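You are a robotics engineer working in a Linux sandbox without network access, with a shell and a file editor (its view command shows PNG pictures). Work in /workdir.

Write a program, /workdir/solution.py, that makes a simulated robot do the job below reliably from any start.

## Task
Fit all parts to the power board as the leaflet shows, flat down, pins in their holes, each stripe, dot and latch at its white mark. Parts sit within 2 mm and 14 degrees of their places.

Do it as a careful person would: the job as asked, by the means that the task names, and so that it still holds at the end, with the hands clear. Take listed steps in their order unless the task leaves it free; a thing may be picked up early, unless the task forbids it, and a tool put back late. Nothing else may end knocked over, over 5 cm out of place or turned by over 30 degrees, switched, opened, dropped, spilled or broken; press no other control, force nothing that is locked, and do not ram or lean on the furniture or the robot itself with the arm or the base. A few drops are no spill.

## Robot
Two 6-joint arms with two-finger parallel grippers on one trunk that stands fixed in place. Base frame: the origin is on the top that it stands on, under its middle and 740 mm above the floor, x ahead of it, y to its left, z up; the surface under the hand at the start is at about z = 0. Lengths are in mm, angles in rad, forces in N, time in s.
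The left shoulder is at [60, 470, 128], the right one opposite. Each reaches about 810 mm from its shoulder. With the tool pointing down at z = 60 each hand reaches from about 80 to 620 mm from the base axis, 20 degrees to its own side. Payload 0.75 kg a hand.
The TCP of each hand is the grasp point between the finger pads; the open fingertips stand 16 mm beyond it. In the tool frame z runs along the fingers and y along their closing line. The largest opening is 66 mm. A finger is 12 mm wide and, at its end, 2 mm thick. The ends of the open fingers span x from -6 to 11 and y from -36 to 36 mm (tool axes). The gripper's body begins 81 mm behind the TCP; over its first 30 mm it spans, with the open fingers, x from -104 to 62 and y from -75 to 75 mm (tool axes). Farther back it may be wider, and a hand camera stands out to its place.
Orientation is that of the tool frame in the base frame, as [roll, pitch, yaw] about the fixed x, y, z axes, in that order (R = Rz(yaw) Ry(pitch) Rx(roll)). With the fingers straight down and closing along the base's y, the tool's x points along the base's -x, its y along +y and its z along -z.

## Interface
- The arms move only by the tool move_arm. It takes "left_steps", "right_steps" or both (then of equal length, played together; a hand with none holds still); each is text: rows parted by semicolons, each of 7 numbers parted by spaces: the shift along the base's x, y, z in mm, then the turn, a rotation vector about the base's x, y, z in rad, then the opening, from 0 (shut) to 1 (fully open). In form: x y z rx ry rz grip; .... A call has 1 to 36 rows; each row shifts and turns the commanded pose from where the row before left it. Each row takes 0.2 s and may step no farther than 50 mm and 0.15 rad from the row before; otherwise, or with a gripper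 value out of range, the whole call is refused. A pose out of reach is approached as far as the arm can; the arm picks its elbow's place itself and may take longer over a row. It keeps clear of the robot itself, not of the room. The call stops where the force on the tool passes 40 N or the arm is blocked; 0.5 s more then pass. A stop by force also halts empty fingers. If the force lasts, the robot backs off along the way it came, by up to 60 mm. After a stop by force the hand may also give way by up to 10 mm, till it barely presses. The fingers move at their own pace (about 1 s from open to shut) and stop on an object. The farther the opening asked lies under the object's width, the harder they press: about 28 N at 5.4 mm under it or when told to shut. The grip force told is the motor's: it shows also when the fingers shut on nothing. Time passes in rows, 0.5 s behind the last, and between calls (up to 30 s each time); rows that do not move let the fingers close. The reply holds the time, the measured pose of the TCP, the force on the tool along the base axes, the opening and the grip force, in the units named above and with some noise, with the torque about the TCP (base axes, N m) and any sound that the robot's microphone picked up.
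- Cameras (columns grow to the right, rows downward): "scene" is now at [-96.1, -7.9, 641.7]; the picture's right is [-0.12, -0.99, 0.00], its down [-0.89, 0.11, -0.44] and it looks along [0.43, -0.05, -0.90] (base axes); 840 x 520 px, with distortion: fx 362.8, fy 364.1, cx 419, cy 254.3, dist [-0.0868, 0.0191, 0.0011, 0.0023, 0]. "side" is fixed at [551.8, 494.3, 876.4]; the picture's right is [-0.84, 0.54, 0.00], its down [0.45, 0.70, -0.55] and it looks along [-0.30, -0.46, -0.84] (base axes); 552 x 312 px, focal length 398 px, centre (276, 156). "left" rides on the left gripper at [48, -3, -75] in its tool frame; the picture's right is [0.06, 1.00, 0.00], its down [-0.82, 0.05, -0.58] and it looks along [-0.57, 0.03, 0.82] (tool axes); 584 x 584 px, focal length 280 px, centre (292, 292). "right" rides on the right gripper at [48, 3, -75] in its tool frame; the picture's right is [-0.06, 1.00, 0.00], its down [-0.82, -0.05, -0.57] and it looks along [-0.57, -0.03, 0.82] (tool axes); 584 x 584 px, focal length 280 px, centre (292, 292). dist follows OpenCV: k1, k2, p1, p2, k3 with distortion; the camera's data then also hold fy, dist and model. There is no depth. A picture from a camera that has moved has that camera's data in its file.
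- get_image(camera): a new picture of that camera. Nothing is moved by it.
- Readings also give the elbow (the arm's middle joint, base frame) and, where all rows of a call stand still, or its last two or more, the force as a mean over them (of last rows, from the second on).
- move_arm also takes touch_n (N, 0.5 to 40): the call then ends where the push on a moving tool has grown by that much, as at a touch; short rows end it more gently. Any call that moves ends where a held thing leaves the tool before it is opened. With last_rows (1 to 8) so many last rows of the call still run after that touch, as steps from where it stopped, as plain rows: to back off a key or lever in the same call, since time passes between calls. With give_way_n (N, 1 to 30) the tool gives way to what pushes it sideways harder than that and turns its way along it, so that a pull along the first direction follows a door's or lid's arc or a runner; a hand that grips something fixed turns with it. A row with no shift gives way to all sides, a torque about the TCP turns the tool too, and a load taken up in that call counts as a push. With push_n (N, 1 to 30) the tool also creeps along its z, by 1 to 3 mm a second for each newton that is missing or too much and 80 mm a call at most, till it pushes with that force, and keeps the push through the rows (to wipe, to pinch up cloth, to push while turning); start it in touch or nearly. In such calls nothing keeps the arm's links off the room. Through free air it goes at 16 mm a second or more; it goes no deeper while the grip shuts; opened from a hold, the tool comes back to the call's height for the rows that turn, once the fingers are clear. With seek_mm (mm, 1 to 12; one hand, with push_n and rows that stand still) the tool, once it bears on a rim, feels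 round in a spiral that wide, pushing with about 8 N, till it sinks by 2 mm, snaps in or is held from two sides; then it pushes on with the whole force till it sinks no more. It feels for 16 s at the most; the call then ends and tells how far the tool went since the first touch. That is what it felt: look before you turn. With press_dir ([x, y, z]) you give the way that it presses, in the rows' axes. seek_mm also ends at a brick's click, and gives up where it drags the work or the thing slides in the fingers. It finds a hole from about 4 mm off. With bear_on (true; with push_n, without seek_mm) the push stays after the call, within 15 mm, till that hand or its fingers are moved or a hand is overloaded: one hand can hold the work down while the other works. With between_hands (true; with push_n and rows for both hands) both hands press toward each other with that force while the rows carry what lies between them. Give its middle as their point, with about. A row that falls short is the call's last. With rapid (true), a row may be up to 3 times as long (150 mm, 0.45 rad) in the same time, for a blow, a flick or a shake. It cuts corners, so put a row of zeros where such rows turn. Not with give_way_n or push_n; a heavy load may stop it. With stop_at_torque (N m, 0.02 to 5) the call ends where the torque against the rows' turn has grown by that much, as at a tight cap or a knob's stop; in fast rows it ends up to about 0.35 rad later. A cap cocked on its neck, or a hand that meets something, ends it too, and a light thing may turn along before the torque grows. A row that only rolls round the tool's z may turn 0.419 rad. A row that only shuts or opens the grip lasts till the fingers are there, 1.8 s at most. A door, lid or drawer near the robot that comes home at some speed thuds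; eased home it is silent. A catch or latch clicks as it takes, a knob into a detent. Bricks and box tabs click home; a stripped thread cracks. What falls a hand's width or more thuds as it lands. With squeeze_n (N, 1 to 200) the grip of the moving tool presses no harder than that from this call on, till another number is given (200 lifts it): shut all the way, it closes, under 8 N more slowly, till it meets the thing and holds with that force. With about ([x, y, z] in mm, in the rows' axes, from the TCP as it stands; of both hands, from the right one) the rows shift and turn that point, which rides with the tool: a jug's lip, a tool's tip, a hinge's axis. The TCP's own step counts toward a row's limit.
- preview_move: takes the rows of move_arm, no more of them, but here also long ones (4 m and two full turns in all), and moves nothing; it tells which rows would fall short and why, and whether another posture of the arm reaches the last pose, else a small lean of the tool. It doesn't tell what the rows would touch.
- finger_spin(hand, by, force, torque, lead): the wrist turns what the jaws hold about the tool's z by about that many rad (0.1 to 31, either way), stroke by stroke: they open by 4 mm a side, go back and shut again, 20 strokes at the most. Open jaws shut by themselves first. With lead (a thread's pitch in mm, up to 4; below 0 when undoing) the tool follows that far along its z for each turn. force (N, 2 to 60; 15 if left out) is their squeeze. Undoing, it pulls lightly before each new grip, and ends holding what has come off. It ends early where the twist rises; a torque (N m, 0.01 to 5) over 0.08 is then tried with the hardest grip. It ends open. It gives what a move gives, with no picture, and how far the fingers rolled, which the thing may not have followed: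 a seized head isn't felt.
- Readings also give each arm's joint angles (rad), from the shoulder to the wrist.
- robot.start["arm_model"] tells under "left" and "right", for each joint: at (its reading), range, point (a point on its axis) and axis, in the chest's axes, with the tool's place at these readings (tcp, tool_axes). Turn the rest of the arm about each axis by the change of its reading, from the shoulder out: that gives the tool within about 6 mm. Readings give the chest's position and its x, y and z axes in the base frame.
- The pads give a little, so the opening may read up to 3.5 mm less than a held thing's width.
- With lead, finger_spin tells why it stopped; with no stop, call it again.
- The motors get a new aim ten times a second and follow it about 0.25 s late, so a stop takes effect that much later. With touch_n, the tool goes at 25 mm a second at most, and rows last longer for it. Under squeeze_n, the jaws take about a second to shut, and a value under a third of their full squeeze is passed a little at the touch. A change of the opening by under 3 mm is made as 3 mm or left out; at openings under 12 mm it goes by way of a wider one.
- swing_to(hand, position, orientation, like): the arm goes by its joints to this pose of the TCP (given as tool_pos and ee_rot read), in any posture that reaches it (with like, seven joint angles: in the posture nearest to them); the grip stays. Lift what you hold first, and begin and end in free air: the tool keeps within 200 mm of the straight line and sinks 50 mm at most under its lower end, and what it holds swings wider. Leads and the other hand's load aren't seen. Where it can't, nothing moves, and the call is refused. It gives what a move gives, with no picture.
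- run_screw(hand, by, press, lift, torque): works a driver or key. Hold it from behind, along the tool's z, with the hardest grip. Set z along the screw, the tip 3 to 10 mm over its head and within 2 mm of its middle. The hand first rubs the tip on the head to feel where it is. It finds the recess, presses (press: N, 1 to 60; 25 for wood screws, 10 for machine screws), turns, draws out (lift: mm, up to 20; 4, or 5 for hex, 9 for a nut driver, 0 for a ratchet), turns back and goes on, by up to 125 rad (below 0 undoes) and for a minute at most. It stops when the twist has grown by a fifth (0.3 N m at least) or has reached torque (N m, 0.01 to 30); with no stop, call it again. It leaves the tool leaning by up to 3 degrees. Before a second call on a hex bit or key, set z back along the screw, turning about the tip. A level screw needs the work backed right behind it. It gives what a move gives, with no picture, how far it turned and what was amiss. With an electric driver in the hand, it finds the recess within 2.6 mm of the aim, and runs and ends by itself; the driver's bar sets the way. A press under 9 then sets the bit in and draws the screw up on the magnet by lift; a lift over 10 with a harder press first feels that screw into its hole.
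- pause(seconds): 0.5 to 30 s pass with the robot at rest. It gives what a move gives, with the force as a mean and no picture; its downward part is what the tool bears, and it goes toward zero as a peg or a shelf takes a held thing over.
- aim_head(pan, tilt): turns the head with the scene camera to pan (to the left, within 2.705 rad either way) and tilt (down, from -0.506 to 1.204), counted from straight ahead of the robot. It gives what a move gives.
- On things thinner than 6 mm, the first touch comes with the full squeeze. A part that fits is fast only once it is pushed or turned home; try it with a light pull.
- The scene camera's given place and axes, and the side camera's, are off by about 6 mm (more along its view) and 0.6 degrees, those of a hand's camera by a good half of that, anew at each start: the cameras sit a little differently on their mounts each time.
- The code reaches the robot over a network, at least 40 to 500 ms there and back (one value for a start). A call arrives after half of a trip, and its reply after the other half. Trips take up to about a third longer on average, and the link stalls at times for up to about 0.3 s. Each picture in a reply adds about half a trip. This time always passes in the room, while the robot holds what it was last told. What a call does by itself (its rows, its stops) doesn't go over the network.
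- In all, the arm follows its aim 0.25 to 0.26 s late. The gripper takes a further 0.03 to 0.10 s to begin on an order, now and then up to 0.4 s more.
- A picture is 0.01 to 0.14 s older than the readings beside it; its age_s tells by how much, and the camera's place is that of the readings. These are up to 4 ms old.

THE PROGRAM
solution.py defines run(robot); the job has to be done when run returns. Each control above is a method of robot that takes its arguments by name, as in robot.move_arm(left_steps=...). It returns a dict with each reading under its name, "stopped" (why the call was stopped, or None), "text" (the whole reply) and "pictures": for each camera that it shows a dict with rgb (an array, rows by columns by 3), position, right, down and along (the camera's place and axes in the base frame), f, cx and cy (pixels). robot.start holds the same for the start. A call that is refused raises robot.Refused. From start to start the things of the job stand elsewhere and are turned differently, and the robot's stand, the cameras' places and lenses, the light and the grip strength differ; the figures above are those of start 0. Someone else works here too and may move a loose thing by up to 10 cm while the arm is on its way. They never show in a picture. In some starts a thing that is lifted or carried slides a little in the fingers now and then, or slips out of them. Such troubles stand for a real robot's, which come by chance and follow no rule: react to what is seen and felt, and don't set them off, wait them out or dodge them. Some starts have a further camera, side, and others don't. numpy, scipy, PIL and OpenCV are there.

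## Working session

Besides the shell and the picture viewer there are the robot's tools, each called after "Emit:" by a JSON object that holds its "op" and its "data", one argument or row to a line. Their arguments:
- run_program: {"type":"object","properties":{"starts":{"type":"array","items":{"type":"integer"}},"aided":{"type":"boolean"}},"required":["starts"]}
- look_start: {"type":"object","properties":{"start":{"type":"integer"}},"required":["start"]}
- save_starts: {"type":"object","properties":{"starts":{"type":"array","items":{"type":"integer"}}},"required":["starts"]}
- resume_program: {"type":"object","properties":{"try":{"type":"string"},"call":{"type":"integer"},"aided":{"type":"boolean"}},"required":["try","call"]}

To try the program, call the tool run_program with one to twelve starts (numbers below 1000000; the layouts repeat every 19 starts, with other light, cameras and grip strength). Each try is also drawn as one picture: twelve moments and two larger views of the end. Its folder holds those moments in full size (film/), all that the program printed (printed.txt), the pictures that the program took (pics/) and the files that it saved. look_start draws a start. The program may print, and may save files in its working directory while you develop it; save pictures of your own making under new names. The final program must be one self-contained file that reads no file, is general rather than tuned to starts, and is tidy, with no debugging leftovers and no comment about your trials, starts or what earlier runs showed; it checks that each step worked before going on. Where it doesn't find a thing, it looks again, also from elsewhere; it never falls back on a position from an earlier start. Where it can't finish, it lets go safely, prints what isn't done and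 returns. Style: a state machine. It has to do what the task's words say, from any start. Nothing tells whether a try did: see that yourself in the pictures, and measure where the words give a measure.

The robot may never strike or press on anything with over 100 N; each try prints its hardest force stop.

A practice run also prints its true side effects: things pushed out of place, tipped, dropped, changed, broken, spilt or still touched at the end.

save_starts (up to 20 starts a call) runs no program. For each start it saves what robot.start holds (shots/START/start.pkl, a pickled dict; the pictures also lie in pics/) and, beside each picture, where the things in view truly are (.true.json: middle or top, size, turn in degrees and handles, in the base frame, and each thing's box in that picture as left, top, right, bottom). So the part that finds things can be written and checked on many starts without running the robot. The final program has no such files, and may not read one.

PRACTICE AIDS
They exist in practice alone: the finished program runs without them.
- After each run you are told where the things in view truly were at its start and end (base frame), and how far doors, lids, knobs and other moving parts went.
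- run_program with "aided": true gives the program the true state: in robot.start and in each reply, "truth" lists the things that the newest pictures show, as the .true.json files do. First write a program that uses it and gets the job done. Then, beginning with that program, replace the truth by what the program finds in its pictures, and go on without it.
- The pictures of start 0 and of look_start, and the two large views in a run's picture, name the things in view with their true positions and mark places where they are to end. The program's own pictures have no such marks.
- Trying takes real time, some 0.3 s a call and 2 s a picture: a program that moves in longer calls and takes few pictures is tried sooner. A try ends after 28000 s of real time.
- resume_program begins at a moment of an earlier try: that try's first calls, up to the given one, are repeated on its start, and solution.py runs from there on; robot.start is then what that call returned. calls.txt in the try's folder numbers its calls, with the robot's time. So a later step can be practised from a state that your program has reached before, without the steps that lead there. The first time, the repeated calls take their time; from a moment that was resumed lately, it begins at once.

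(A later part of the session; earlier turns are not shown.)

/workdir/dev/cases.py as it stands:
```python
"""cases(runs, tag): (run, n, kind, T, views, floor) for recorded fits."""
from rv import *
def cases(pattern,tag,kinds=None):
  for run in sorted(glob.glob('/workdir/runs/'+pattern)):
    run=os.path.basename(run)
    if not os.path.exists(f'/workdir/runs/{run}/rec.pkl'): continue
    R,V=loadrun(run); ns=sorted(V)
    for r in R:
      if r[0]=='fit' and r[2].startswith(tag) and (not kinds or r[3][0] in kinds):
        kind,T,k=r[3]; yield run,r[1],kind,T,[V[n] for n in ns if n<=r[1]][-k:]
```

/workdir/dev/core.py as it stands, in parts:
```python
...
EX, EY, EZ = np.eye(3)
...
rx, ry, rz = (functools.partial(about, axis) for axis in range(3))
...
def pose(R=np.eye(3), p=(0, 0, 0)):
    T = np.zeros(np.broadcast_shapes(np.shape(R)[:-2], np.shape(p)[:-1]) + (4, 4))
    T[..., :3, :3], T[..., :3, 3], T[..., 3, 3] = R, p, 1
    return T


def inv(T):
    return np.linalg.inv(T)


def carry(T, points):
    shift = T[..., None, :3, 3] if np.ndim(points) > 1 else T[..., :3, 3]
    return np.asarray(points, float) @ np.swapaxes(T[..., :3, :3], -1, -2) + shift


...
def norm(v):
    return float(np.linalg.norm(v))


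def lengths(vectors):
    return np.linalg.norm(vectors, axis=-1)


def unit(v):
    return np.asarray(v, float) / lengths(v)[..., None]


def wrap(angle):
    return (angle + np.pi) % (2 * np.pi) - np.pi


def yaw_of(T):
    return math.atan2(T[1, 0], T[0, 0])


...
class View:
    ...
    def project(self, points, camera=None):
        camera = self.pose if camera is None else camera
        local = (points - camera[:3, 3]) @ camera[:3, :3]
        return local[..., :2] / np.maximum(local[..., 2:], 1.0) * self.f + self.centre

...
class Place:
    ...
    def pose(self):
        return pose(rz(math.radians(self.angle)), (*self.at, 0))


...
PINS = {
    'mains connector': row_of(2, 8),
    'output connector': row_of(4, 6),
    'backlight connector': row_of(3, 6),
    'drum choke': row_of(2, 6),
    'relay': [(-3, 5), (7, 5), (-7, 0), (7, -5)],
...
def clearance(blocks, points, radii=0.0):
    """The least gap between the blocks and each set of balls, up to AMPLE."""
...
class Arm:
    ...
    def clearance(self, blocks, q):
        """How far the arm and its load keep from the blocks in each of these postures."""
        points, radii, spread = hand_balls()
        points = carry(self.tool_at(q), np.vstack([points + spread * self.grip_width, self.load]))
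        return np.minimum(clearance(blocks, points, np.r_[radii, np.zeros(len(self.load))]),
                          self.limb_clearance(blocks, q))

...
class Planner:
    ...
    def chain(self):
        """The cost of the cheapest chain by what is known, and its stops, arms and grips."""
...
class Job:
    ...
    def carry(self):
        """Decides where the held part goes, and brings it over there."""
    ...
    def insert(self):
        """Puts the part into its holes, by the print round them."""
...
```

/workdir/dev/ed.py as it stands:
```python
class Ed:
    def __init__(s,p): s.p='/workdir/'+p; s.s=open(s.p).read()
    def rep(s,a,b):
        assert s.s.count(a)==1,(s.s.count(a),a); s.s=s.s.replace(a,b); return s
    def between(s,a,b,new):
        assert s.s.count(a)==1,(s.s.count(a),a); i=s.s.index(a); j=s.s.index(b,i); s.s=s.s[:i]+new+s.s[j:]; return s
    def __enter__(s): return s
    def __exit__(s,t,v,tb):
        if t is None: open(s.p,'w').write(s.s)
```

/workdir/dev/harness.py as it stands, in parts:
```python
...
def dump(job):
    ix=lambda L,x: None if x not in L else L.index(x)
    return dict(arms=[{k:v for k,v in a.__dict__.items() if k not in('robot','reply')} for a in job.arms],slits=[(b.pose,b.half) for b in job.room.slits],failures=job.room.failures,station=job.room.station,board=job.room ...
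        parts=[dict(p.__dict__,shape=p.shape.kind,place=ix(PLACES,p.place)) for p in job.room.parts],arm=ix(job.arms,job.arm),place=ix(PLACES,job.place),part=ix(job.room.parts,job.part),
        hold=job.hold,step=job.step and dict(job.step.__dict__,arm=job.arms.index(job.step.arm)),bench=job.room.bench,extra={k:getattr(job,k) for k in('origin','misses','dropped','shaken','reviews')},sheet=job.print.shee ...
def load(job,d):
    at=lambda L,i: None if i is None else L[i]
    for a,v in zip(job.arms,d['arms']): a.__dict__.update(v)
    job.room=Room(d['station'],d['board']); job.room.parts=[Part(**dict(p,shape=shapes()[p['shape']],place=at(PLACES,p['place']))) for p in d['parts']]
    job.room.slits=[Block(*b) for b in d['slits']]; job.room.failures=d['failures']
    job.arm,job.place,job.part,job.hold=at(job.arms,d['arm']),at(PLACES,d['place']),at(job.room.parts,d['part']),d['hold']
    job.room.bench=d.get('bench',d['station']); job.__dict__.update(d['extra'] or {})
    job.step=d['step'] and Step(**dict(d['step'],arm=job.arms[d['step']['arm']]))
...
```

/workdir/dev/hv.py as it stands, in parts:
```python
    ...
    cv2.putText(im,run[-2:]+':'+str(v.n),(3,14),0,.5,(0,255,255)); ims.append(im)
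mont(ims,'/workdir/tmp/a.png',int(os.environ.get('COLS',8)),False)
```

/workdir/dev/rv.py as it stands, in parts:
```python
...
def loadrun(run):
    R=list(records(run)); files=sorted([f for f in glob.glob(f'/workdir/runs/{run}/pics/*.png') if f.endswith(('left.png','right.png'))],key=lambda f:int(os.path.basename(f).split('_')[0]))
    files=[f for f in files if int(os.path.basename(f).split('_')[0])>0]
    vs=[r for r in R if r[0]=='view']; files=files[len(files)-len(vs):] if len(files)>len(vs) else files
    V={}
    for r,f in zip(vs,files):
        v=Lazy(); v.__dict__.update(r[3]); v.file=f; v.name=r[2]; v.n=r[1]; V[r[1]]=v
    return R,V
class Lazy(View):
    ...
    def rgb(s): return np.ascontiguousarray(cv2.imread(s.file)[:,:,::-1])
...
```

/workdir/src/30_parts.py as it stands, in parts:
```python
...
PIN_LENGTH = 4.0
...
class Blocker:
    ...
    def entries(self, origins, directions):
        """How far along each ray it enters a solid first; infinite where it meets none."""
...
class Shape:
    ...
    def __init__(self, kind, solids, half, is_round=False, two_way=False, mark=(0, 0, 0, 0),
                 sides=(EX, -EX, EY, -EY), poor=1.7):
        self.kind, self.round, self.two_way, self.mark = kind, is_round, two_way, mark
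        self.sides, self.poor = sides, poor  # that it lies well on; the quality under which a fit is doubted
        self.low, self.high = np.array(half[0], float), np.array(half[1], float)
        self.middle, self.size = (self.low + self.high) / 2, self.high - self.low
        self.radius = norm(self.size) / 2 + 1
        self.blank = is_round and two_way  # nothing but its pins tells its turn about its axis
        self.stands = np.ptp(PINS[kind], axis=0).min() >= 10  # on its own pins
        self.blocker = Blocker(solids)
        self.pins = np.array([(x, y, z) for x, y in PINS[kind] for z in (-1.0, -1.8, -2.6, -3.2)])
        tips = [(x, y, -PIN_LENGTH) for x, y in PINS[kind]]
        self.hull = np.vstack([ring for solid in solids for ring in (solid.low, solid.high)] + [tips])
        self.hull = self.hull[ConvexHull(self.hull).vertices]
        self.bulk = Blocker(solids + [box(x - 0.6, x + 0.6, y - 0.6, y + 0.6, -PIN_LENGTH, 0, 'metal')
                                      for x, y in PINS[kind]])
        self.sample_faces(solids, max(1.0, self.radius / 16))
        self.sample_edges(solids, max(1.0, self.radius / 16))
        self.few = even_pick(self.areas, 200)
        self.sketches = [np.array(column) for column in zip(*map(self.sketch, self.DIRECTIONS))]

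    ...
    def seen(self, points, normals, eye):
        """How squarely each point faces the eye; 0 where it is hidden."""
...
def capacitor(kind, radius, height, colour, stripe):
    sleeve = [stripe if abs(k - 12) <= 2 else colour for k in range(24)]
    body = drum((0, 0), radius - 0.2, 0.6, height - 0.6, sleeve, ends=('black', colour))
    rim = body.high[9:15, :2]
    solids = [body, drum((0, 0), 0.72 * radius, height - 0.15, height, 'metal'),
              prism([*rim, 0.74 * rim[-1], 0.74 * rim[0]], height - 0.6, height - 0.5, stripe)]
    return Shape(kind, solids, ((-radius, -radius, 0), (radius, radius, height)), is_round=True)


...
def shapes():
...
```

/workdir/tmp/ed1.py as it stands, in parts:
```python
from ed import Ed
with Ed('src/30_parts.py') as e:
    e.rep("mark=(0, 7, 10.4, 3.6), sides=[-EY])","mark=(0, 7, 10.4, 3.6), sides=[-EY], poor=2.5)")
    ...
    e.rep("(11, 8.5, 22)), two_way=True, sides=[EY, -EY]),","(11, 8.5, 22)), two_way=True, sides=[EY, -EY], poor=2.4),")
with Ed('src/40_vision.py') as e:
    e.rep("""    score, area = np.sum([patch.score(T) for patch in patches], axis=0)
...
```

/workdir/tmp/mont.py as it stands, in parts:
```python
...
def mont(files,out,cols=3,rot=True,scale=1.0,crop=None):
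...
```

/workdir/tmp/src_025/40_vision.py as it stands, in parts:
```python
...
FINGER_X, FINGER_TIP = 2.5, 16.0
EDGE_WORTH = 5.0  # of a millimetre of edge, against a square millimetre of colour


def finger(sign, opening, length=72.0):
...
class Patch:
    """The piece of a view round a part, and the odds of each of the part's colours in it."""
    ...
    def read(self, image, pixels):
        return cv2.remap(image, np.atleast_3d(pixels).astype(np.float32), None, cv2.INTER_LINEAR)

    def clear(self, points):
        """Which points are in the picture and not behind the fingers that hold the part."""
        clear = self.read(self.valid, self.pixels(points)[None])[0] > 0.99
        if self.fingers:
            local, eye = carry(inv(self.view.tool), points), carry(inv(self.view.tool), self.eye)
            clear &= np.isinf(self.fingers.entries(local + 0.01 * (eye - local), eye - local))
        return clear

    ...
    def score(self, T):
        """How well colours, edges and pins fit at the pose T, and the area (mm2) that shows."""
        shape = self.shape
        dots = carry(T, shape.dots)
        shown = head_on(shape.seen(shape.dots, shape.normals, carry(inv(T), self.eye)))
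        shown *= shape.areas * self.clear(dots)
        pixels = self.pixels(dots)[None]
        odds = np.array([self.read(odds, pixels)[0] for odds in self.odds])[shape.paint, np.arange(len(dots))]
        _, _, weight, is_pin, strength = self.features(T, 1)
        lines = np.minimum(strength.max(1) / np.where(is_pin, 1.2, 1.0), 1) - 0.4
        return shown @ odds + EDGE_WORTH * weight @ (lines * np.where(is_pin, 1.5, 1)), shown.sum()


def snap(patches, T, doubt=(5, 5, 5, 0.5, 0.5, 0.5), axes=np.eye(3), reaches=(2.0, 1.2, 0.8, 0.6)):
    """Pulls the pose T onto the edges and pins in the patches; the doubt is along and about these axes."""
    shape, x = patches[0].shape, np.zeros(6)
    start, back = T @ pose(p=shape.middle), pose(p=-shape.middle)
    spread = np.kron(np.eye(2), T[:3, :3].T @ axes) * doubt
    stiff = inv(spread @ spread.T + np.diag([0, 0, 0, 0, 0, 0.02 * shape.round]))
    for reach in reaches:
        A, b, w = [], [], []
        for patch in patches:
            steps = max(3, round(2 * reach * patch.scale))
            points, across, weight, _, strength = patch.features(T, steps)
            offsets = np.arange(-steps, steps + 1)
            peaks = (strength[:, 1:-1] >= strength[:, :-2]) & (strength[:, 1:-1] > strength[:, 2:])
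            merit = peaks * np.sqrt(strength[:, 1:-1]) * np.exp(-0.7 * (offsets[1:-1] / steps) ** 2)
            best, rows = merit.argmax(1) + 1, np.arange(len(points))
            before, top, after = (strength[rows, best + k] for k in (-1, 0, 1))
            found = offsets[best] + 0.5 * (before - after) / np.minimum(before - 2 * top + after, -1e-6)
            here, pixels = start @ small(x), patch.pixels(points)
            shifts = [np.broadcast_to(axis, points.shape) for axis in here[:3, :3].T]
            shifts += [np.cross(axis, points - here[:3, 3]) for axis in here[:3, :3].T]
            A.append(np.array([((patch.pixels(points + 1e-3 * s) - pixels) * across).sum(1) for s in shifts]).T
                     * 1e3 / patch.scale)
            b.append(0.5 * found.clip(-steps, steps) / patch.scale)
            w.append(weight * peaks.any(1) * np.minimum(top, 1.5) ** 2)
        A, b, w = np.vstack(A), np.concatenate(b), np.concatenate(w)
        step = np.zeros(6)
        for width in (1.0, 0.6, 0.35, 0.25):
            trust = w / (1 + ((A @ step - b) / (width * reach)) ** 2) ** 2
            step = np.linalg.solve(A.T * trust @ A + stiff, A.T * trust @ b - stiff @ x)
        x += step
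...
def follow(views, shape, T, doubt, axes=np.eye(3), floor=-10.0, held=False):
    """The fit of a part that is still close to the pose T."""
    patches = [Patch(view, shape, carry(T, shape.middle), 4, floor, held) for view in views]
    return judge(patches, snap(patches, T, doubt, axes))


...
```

```bash
cd /workdir
python3 - <<'E'
import sys; sys.path.insert(0,'dev')
from ed import Ed
with Ed('src/40_vision.py') as e:
    e.rep('''        return shown @ odds + EDGE_WORTH * weight @ (lines * np.where(is_pin, 1.5, 1)), shown.sum()
''','''        return shown @ odds + EDGE_WORTH * weight @ (lines * np.where(is_pin, 1.5, 1)), shown.sum()

    def stripe_scores(self, T):
        """How well a capacitor's stripe fits for each of the SPINS about its axis."""
        shape, dots = self.shape, carry(T, self.shape.dots)
        body, stripe = (self.read(self.odds[list(shape.colours).index(colour)], self.pixels(dots)[None])[0]
                        for colour in shape.sleeve)
        facing = shape.seen(shape.dots, shape.normals, carry(inv(T), self.eye))
        weights = ((facing - 0.6).clip(0) * shape.areas * self.clear(dots) * np.isin(shape.colours, shape.sleeve)[shape.paint]
                   * (1 + 4 * shape.normals[:, 2]) * (40 / shape.radius) ** 2)
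        off = abs(wrap(np.arctan2(-shape.dots[:, 1], -shape.dots[:, 0]) - SPINS[:, None]))
        return (2.3 - off / 0.37).clip(0, 1) @ (weights * (stripe - body).clip(-2, 2)) / 100

    def pin_scores(self, T):
        """How well a round part's two pins fit for each of the SPINS about its axis."""
        shape, eye, depths = self.shape, carry(inv(T), self.eye), np.arange(-0.5, -5.6, -0.5)
        local = (rz(SPINS) @ np.r_[PINS[shape.kind][0], 0])[:, None] + depths[:, None] * EZ
        points, flat = carry(T, local), local.reshape(-1, 3)
        shown = np.isinf(shape.blocker.entries(flat, eye - flat)) & self.clear(points.reshape(-1, 3))
        weights = shown.reshape(len(SPINS), -1) * (points[..., 2] > self.floor + 0.5) * np.sign(depths + PIN_LENGTH)
        pixels = self.pixels(points)
        along = (pixels[:, -1] - pixels[:, 0]).mean(0) / np.ptp(depths)
        across = unit(along[::-1] * (1, -1) + 1e-6) * self.scale
        scores = []
        for shift in (-0.4, -0.2, 0, 0.2, 0.4):
            left, middle, right = (self.read(self.image, pixels + (shift + side) * across) for side in (-1.1, 0, 1.1))
            ridge = np.sqrt(((middle - left) * (middle - right)).sum(2).clip(0))
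            one = (weights * (np.tanh(ridge / 1.5) - 0.3)).sum(1)
            scores.append(one + np.roll(one, len(SPINS) // 2) - 2 * shift ** 2)
        apart = lengths((pixels - np.roll(pixels, len(SPINS) // 2, 0))[:, 0] @ np.c_[across, 0.2 * along]) / self.scale ** 2
        return np.max(scores, axis=0) * (1 - 0.45 * np.exp(-(apart / 0.8) ** 2)) * norm(along) / self.scale
''')
    e.rep('''EDGE_WORTH = 5.0  # of a millimetre of edge, against a square millimetre of colour
''','''EDGE_WORTH = 5.0  # of a millimetre of edge, against a square millimetre of colour
SPINS = np.radians(np.arange(0, 360, 3))
''')
with Ed('src/30_parts.py') as e:
    e.rep("sides=(EX, -EX, EY, -EY), poor=1.7):","sides=(EX, -EX, EY, -EY), poor=1.7, sleeve=()):")
    e.rep("        self.low, self.high = np.array(half[0]","        self.sleeve = sleeve  # a capacitor's colour and that of its stripe\n        self.low, self.high = np.array(half[0]")
    e.rep("(radius, radius, height)), is_round=True)","(radius, radius, height)), is_round=True,\n                 sleeve=(colour, stripe))")
E
cd dev; export PYTHONPATH=.:$PYTHONPATH; python3 build.py; cat > ../tmp/sp1.py <<'E'
from cases import *
import pickle
out=[]
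K=['small capacitor','bulk capacitor','drum choke']
for tag in('examined','CHECK',' hold'):
  last=None
  for run,n,kind,T,views in itertools.chain(cases('025_*',tag,K),cases('022_*',tag,K)):
    held=tag==' hold'
    if held:
        key=(run,kind); skip=last and last[0]==key and n-last[1]<5; cnt=last[2]+1 if skip else 0; last=(key,n,cnt)
        if cnt not in(0,2): continue
    s=shapes()[kind]; floor=-10 if held else T[2,3] if T[2,2]>.9 and T[2,3]>12 else carry(T,s.middle)[2]-s.size[0]/2-1
    T=follow(views,s,T,(.5,.5,.5,.03,.03,.03),floor=floor,held=held).pose
    P=[Patch(v,s,carry(T,s.middle),4,floor,held) for v in views]
    out.append((tag,run,n,kind,T,floor,np.array([p.pin_scores(T) for p in P]),np.array([p.stripe_scores(T) if s.sleeve else 0*SPINS for p in P]),[v.n for v in views]))
    for v in views: v.__dict__.pop('rgb',0)
pickle.dump(out,open('/workdir/tmp/sp1.pkl','wb')); print(len(out))
E
time python3 ../tmp/sp1.py; cat > ../tmp/sp2.py <<'E'
from cases import *
out=pickle.load(open('/workdir/tmp/sp1.pkl','rb')); deg=lambda s,m=360:(int(np.argmax(s))*3+m//2)%m-m//2
for tag in('CHECK','examined'):
 for kind in('small capacitor','bulk capacitor'):
  c=[o for o in out if o[0]==tag and o[3]==kind and o[4][2,2]>.9]
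  if tag=='CHECK':
    L=[]
    for o in c:
        T=o[4]@pose(rz(SPINS[o[7].sum(0).argmax()])); R,V=None,None; L.append('%d(%.1f)'%(round(np.degrees(yaw_of(T)))%180-90 if kind[0]=='s' else (round(np.degrees(yaw_of(T)))+90)%180-90,o[7].sum(0).max()))
    print(tag,kind,*L)
  else: print(tag,kind,*['%d(%.1f)'%(deg(o[7].sum(0)),o[7].sum(0).max()) for o in c])
E
python3 ../tmp/sp2.py
```

```text
2480 lines
692
CHECK small capacitor 4(3.5) -1(3.6) 0(5.8) 2(3.5) -4(4.5) 11(3.9) -3(0.4) -3(0.0) -1(2.5) 2(2.7) 9(3.5) 3(3.4) 3(4.3) 1(3.6) -8(0.9) -1(7.2) 4(4.2) 7(3.5) -1(5.5) 2(4.8) -3(3.6) -6(4.5) -4(2.0) 14(1.2) 2(3.4) 1(5.5) 3(5.5) -2(1.7) 2(4.5) -2(4.0) 6(4.8) 1(4.2) -2(4.0) 4(2.8) 6(4.5) 0(2.5) 8(3.0) 2(5.7) 1(6.7) -4(3.2) 3(4.7) -1(2.5) 0(5.3) 7(4.3) -4(3.8) 4(2.3) 2(3.1) -2(3.8) 2(6.0) 1(4.8) 3(4.3) -3(3.2) 4(4.5) 5(4.3) 8(3.9) 6(4.0) 12(5.2) 5(3.8) 5(5.2) 8(2.3) 6(4.2) 13(5.3) 1(3.1) 1(3.7) 6(2.6) 2(2.6) 3(5.0) -65(3.6) -69(5.5) -69(5.1) -75(4.1) -71(4.1) -64(4.8) -64(5.3) -68(0.4) -63(4.8) -66(5.3) -2(3.5) -3(3.3) -3(4.1) -7(4.8) 3(3.8) -6(2.7) 4(4.2) -7(4.7) -6(1.9) 13(3.8) 3(4.7) -2(4.5) 0(4.6) 4(4.3) 2(0.0) -4(6.2) 5(5.2) 7(3.1) -8(1.8) 4(0.5) -5(1.6) 10(2.3) 11(5.2) 6(3.9) 2(3.2) 3(3.5) 1(4.1) -1(4.3)
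CHECK bulk capacitor -4(3.6) -3(-0.1) -4(2.4) -3(2.5) -1(5.0) -4(3.4) -6(3.0) 1(3.7) 3(4.8) 1(1.8) 0(3.4) 4(3.5) -4(2.2) -6(1.3) -66(4.1) -67(4.0) -3(4.0) 82(4.0) -3(4.8) 2(2.4) -5(2.9) -6(4.3)
examined small capacitor -6(5.0) 3(4.8) 3(4.8) -3(5.9) 3(5.7) 3(4.2) 3(5.8) 3(3.8) 3(4.6) 3(5.1) 3(4.4) 3(3.9) -3(4.4) -3(4.6) -3(4.4) -135(3.2) -6(6.5) 3(5.3) -6(3.9) 3(5.7) 3(6.2) -6(5.8) -3(4.4) -156(5.0) 3(5.3) 3(5.5) 27(4.0) 3(5.9) 3(5.3) -3(6.3) -15(5.2) 3(5.6) 3(5.1) -3(6.1) -3(4.5) 3(4.2) 3(5.5) 3(4.6) 3(4.8) -147(3.9) -3(3.7) -3(5.4) 3(4.1) -3(4.7) 3(4.6)
examined bulk capacitor 3(4.3) 0(4.4) -3(3.3) 0(3.8) 0(5.7) 0(4.2) 0(4.5)
real	0m59.904s
user	0m55.887s
sys	0m1.851s
```

```bash
cd /workdir; python3 - <<'E'
import sys; sys.path.insert(0,'dev')
from ed import Ed
with Ed('src/40_vision.py') as e:
    e.between("    def stripe_scores(self, T):","    def pin_scores(",'''    def stripe_scores(self, T):
        """How well a capacitor's stripe fits for each of the SPINS about its axis, by its rim and its side."""
        shape, (radius, _, height) = self.shape, self.shape.high
        spots = [(-0.84 * radius, 0, height - 0.5)] + [(0.15 - radius, 0, share * height) for share in (0.3, 0.55, 0.8)]
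        dots, normals = ((np.array(rows) @ rz(-SPINS)).reshape(-1, 3) for rows in (spots, [EZ, -EX, -EX, -EX]))
        weights = (shape.seen(dots, normals, carry(inv(T), self.eye)) - 0.6).clip(0) * self.clear(carry(T, dots))
        body, stripe = (self.read(self.odds[list(shape.colours).index(colour)], self.pixels(carry(T, dots))[None])[0]
                        for colour in shape.sleeve)
        votes = (weights * (stripe - body).clip(-2, 2)).reshape(len(SPINS), -1) @ (1, 0.4, 0.4, 0.4)
        return 0.3 * (2.3 - abs(wrap(SPINS - SPINS[:, None])) / 0.37).clip(0, 1) @ votes

''')
E
cd dev; export PYTHONPATH=.:$PYTHONPATH; python3 build.py; python3 ../tmp/sp1.py; cat > ../tmp/sp3.py <<'E'
from cases import *
out=pickle.load(open('/workdir/tmp/sp1.pkl','rb')); deg=lambda s,m=360:(int(np.argmax(s))*3+m//2)%m-m//2
tag=sys.argv[1]; ims=[]; cache={}
for o in out:
    _,run,n,kind,T,floor,pins,stripe,ns=o
    if o[0]!=tag or tag=='examined' and T[2,2]>.9: continue
    sc=pins.sum(0)+stripe.sum(0); d=deg(sc,180 if kind[0]=='d' else 360)
    if tag==' hold' and np.ptp(pins)<1.5 and abs(d)<15: continue
    if abs((d+90)%180-90)<int(sys.argv[2]): continue
    if run not in cache: cache={run:loadrun(run)[1]}
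    v=cache[run][ns[int(np.ptp(pins,axis=1).argmax())]]; T2=T@pose(rz(np.radians(d))); mid=carry(T,(0,0,1)); S0=150
    c=v.project(mid); half=(shapes()[kind].size[0]/2+4)*v.f/((mid-v.pose[:3,3])@v.pose[:3,2]); S=S0/(2*half)
    M=np.array([[-S,0,S0/2+S*c[0]],[0,-S,S0/2+S*c[1]]]); im=cv2.warpAffine(v.rgb[:,:,::-1],M,(S0,S0),flags=cv2.INTER_CUBIC); im=(255*(im/255.)**.65).astype(np.uint8)
    for TT,col in((T,(0,0,255)),(T2,(255,255,0))):
      for p in v.project(carry(TT,np.c_[PINS[kind],[-4.8,-4.8]]))@M[:,:2].T+M[:,2]: cv2.circle(im,tuple(p.astype(int)),2,col,-1)
    cv2.putText(im,f'{run[-2:]}:{n} {d}',(2,11),0,.4,(0,255,255)); cv2.putText(im,'%.1f/%.1f'%(sc.max()-sc[0],pins.sum(0).max()),(2,145),0,.4,(0,255,255)); ims.append(im)
print(len(ims)); mont(ims[:72],'/workdir/tmp/a.png',12,False)
E
python3 ../tmp/sp2.py | cut -c1-700; python3 ../tmp/sp3.py examined 0
```

```text
2480 lines
692
CHECK small capacitor 1(6.7) -1(6.1) -3(10.9) -1(6.6) -4(7.3) 8(6.6) 3(0.9) -3(0.0) -4(5.5) -4(5.1) 6(6.4) 0(6.7) 0(7.7) -2(6.4) -8(1.9) 2(12.5) 1(7.5) 4(6.2) 2(9.4) -1(8.4) -3(4.9) -6(6.0) 2(4.1) 17(2.3) 2(5.7) -2(9.8) 0(9.7) 1(3.1) 2(8.0) 1(6.9) 3(8.8) 1(7.0) 1(6.6) -2(5.4) 3(9.4) 0(5.1) 5(5.7) -1(10.5) 4(11.6) -4(6.3) 0(8.3) -1(4.5) 0(9.3) 4(7.8) -1(6.2) 4(3.9) 2(6.4) 1(6.9) 2(10.7) 4(8.7) 3(7.3) -3(4.1) 4(8.3) 2(8.1) 11(6.6) 9(6.9) 9(8.2) 5(6.8) 2(9.7) 8(3.8) 9(7.6) 10(9.4) 4(3.9) 1(5.1) 6(4.8) 5(5.1) 0(8.6) -65(6.4) -66(10.2) -66(8.7) -69(6.7) -68(8.1) -67(9.2) -67(9.4) -68(1.1) -66(7.9) -69(9.5) -5(6.5) 3(6.4) -6(6.8) -4(8.4) 0(6.7) -6(5.4) 1(7.8) -7(8.7) -6(3.4) 10(6.6) 6(8.0) -2(7.7)
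CHECK bulk capacitor -1(5.3) -3(0.4) -7(3.6) -3(4.3) -4(7.0) -4(4.3) -3(3.5) 1(5.0) 3(6.7) 1(2.4) 0(4.6) 4(4.9) -1(2.8) 0(1.7) -66(5.5) -70(5.3) -3(5.4) 76(7.3) -3(6.1) 2(3.6) -14(4.7) -69(6.1)
examined small capacitor -6(8.9) 3(8.4) 3(8.0) 0(10.2) 3(9.7) 0(7.8) 0(9.2) 0(6.7) 0(8.9) 3(9.8) 3(8.0) 0(6.8) -3(8.6) 0(8.6) 0(7.4) -132(4.2) 0(11.0) 0(9.8) 0(7.3) 3(11.3) -3(10.9) -3(10.5) -3(8.0) -156(8.6) 3(9.5) 3(9.8) 27(7.7) 0(10.3) 3(9.3) 0(11.8) -15(9.5) 0(9.8) 0(8.8) 0(11.0) 0(8.3) 0(8.8) 0(9.7) 3(8.6) 0(9.5) -144(7.0) -3(7.1) -3(9.3) 0(7.9) 0(8.7) 0(9.7)
examined bulk capacitor 3(6.5) 6(6.9) -3(4.4) 0(5.3) 0(7.2) 3(5.8) 0(6.5)
121
```

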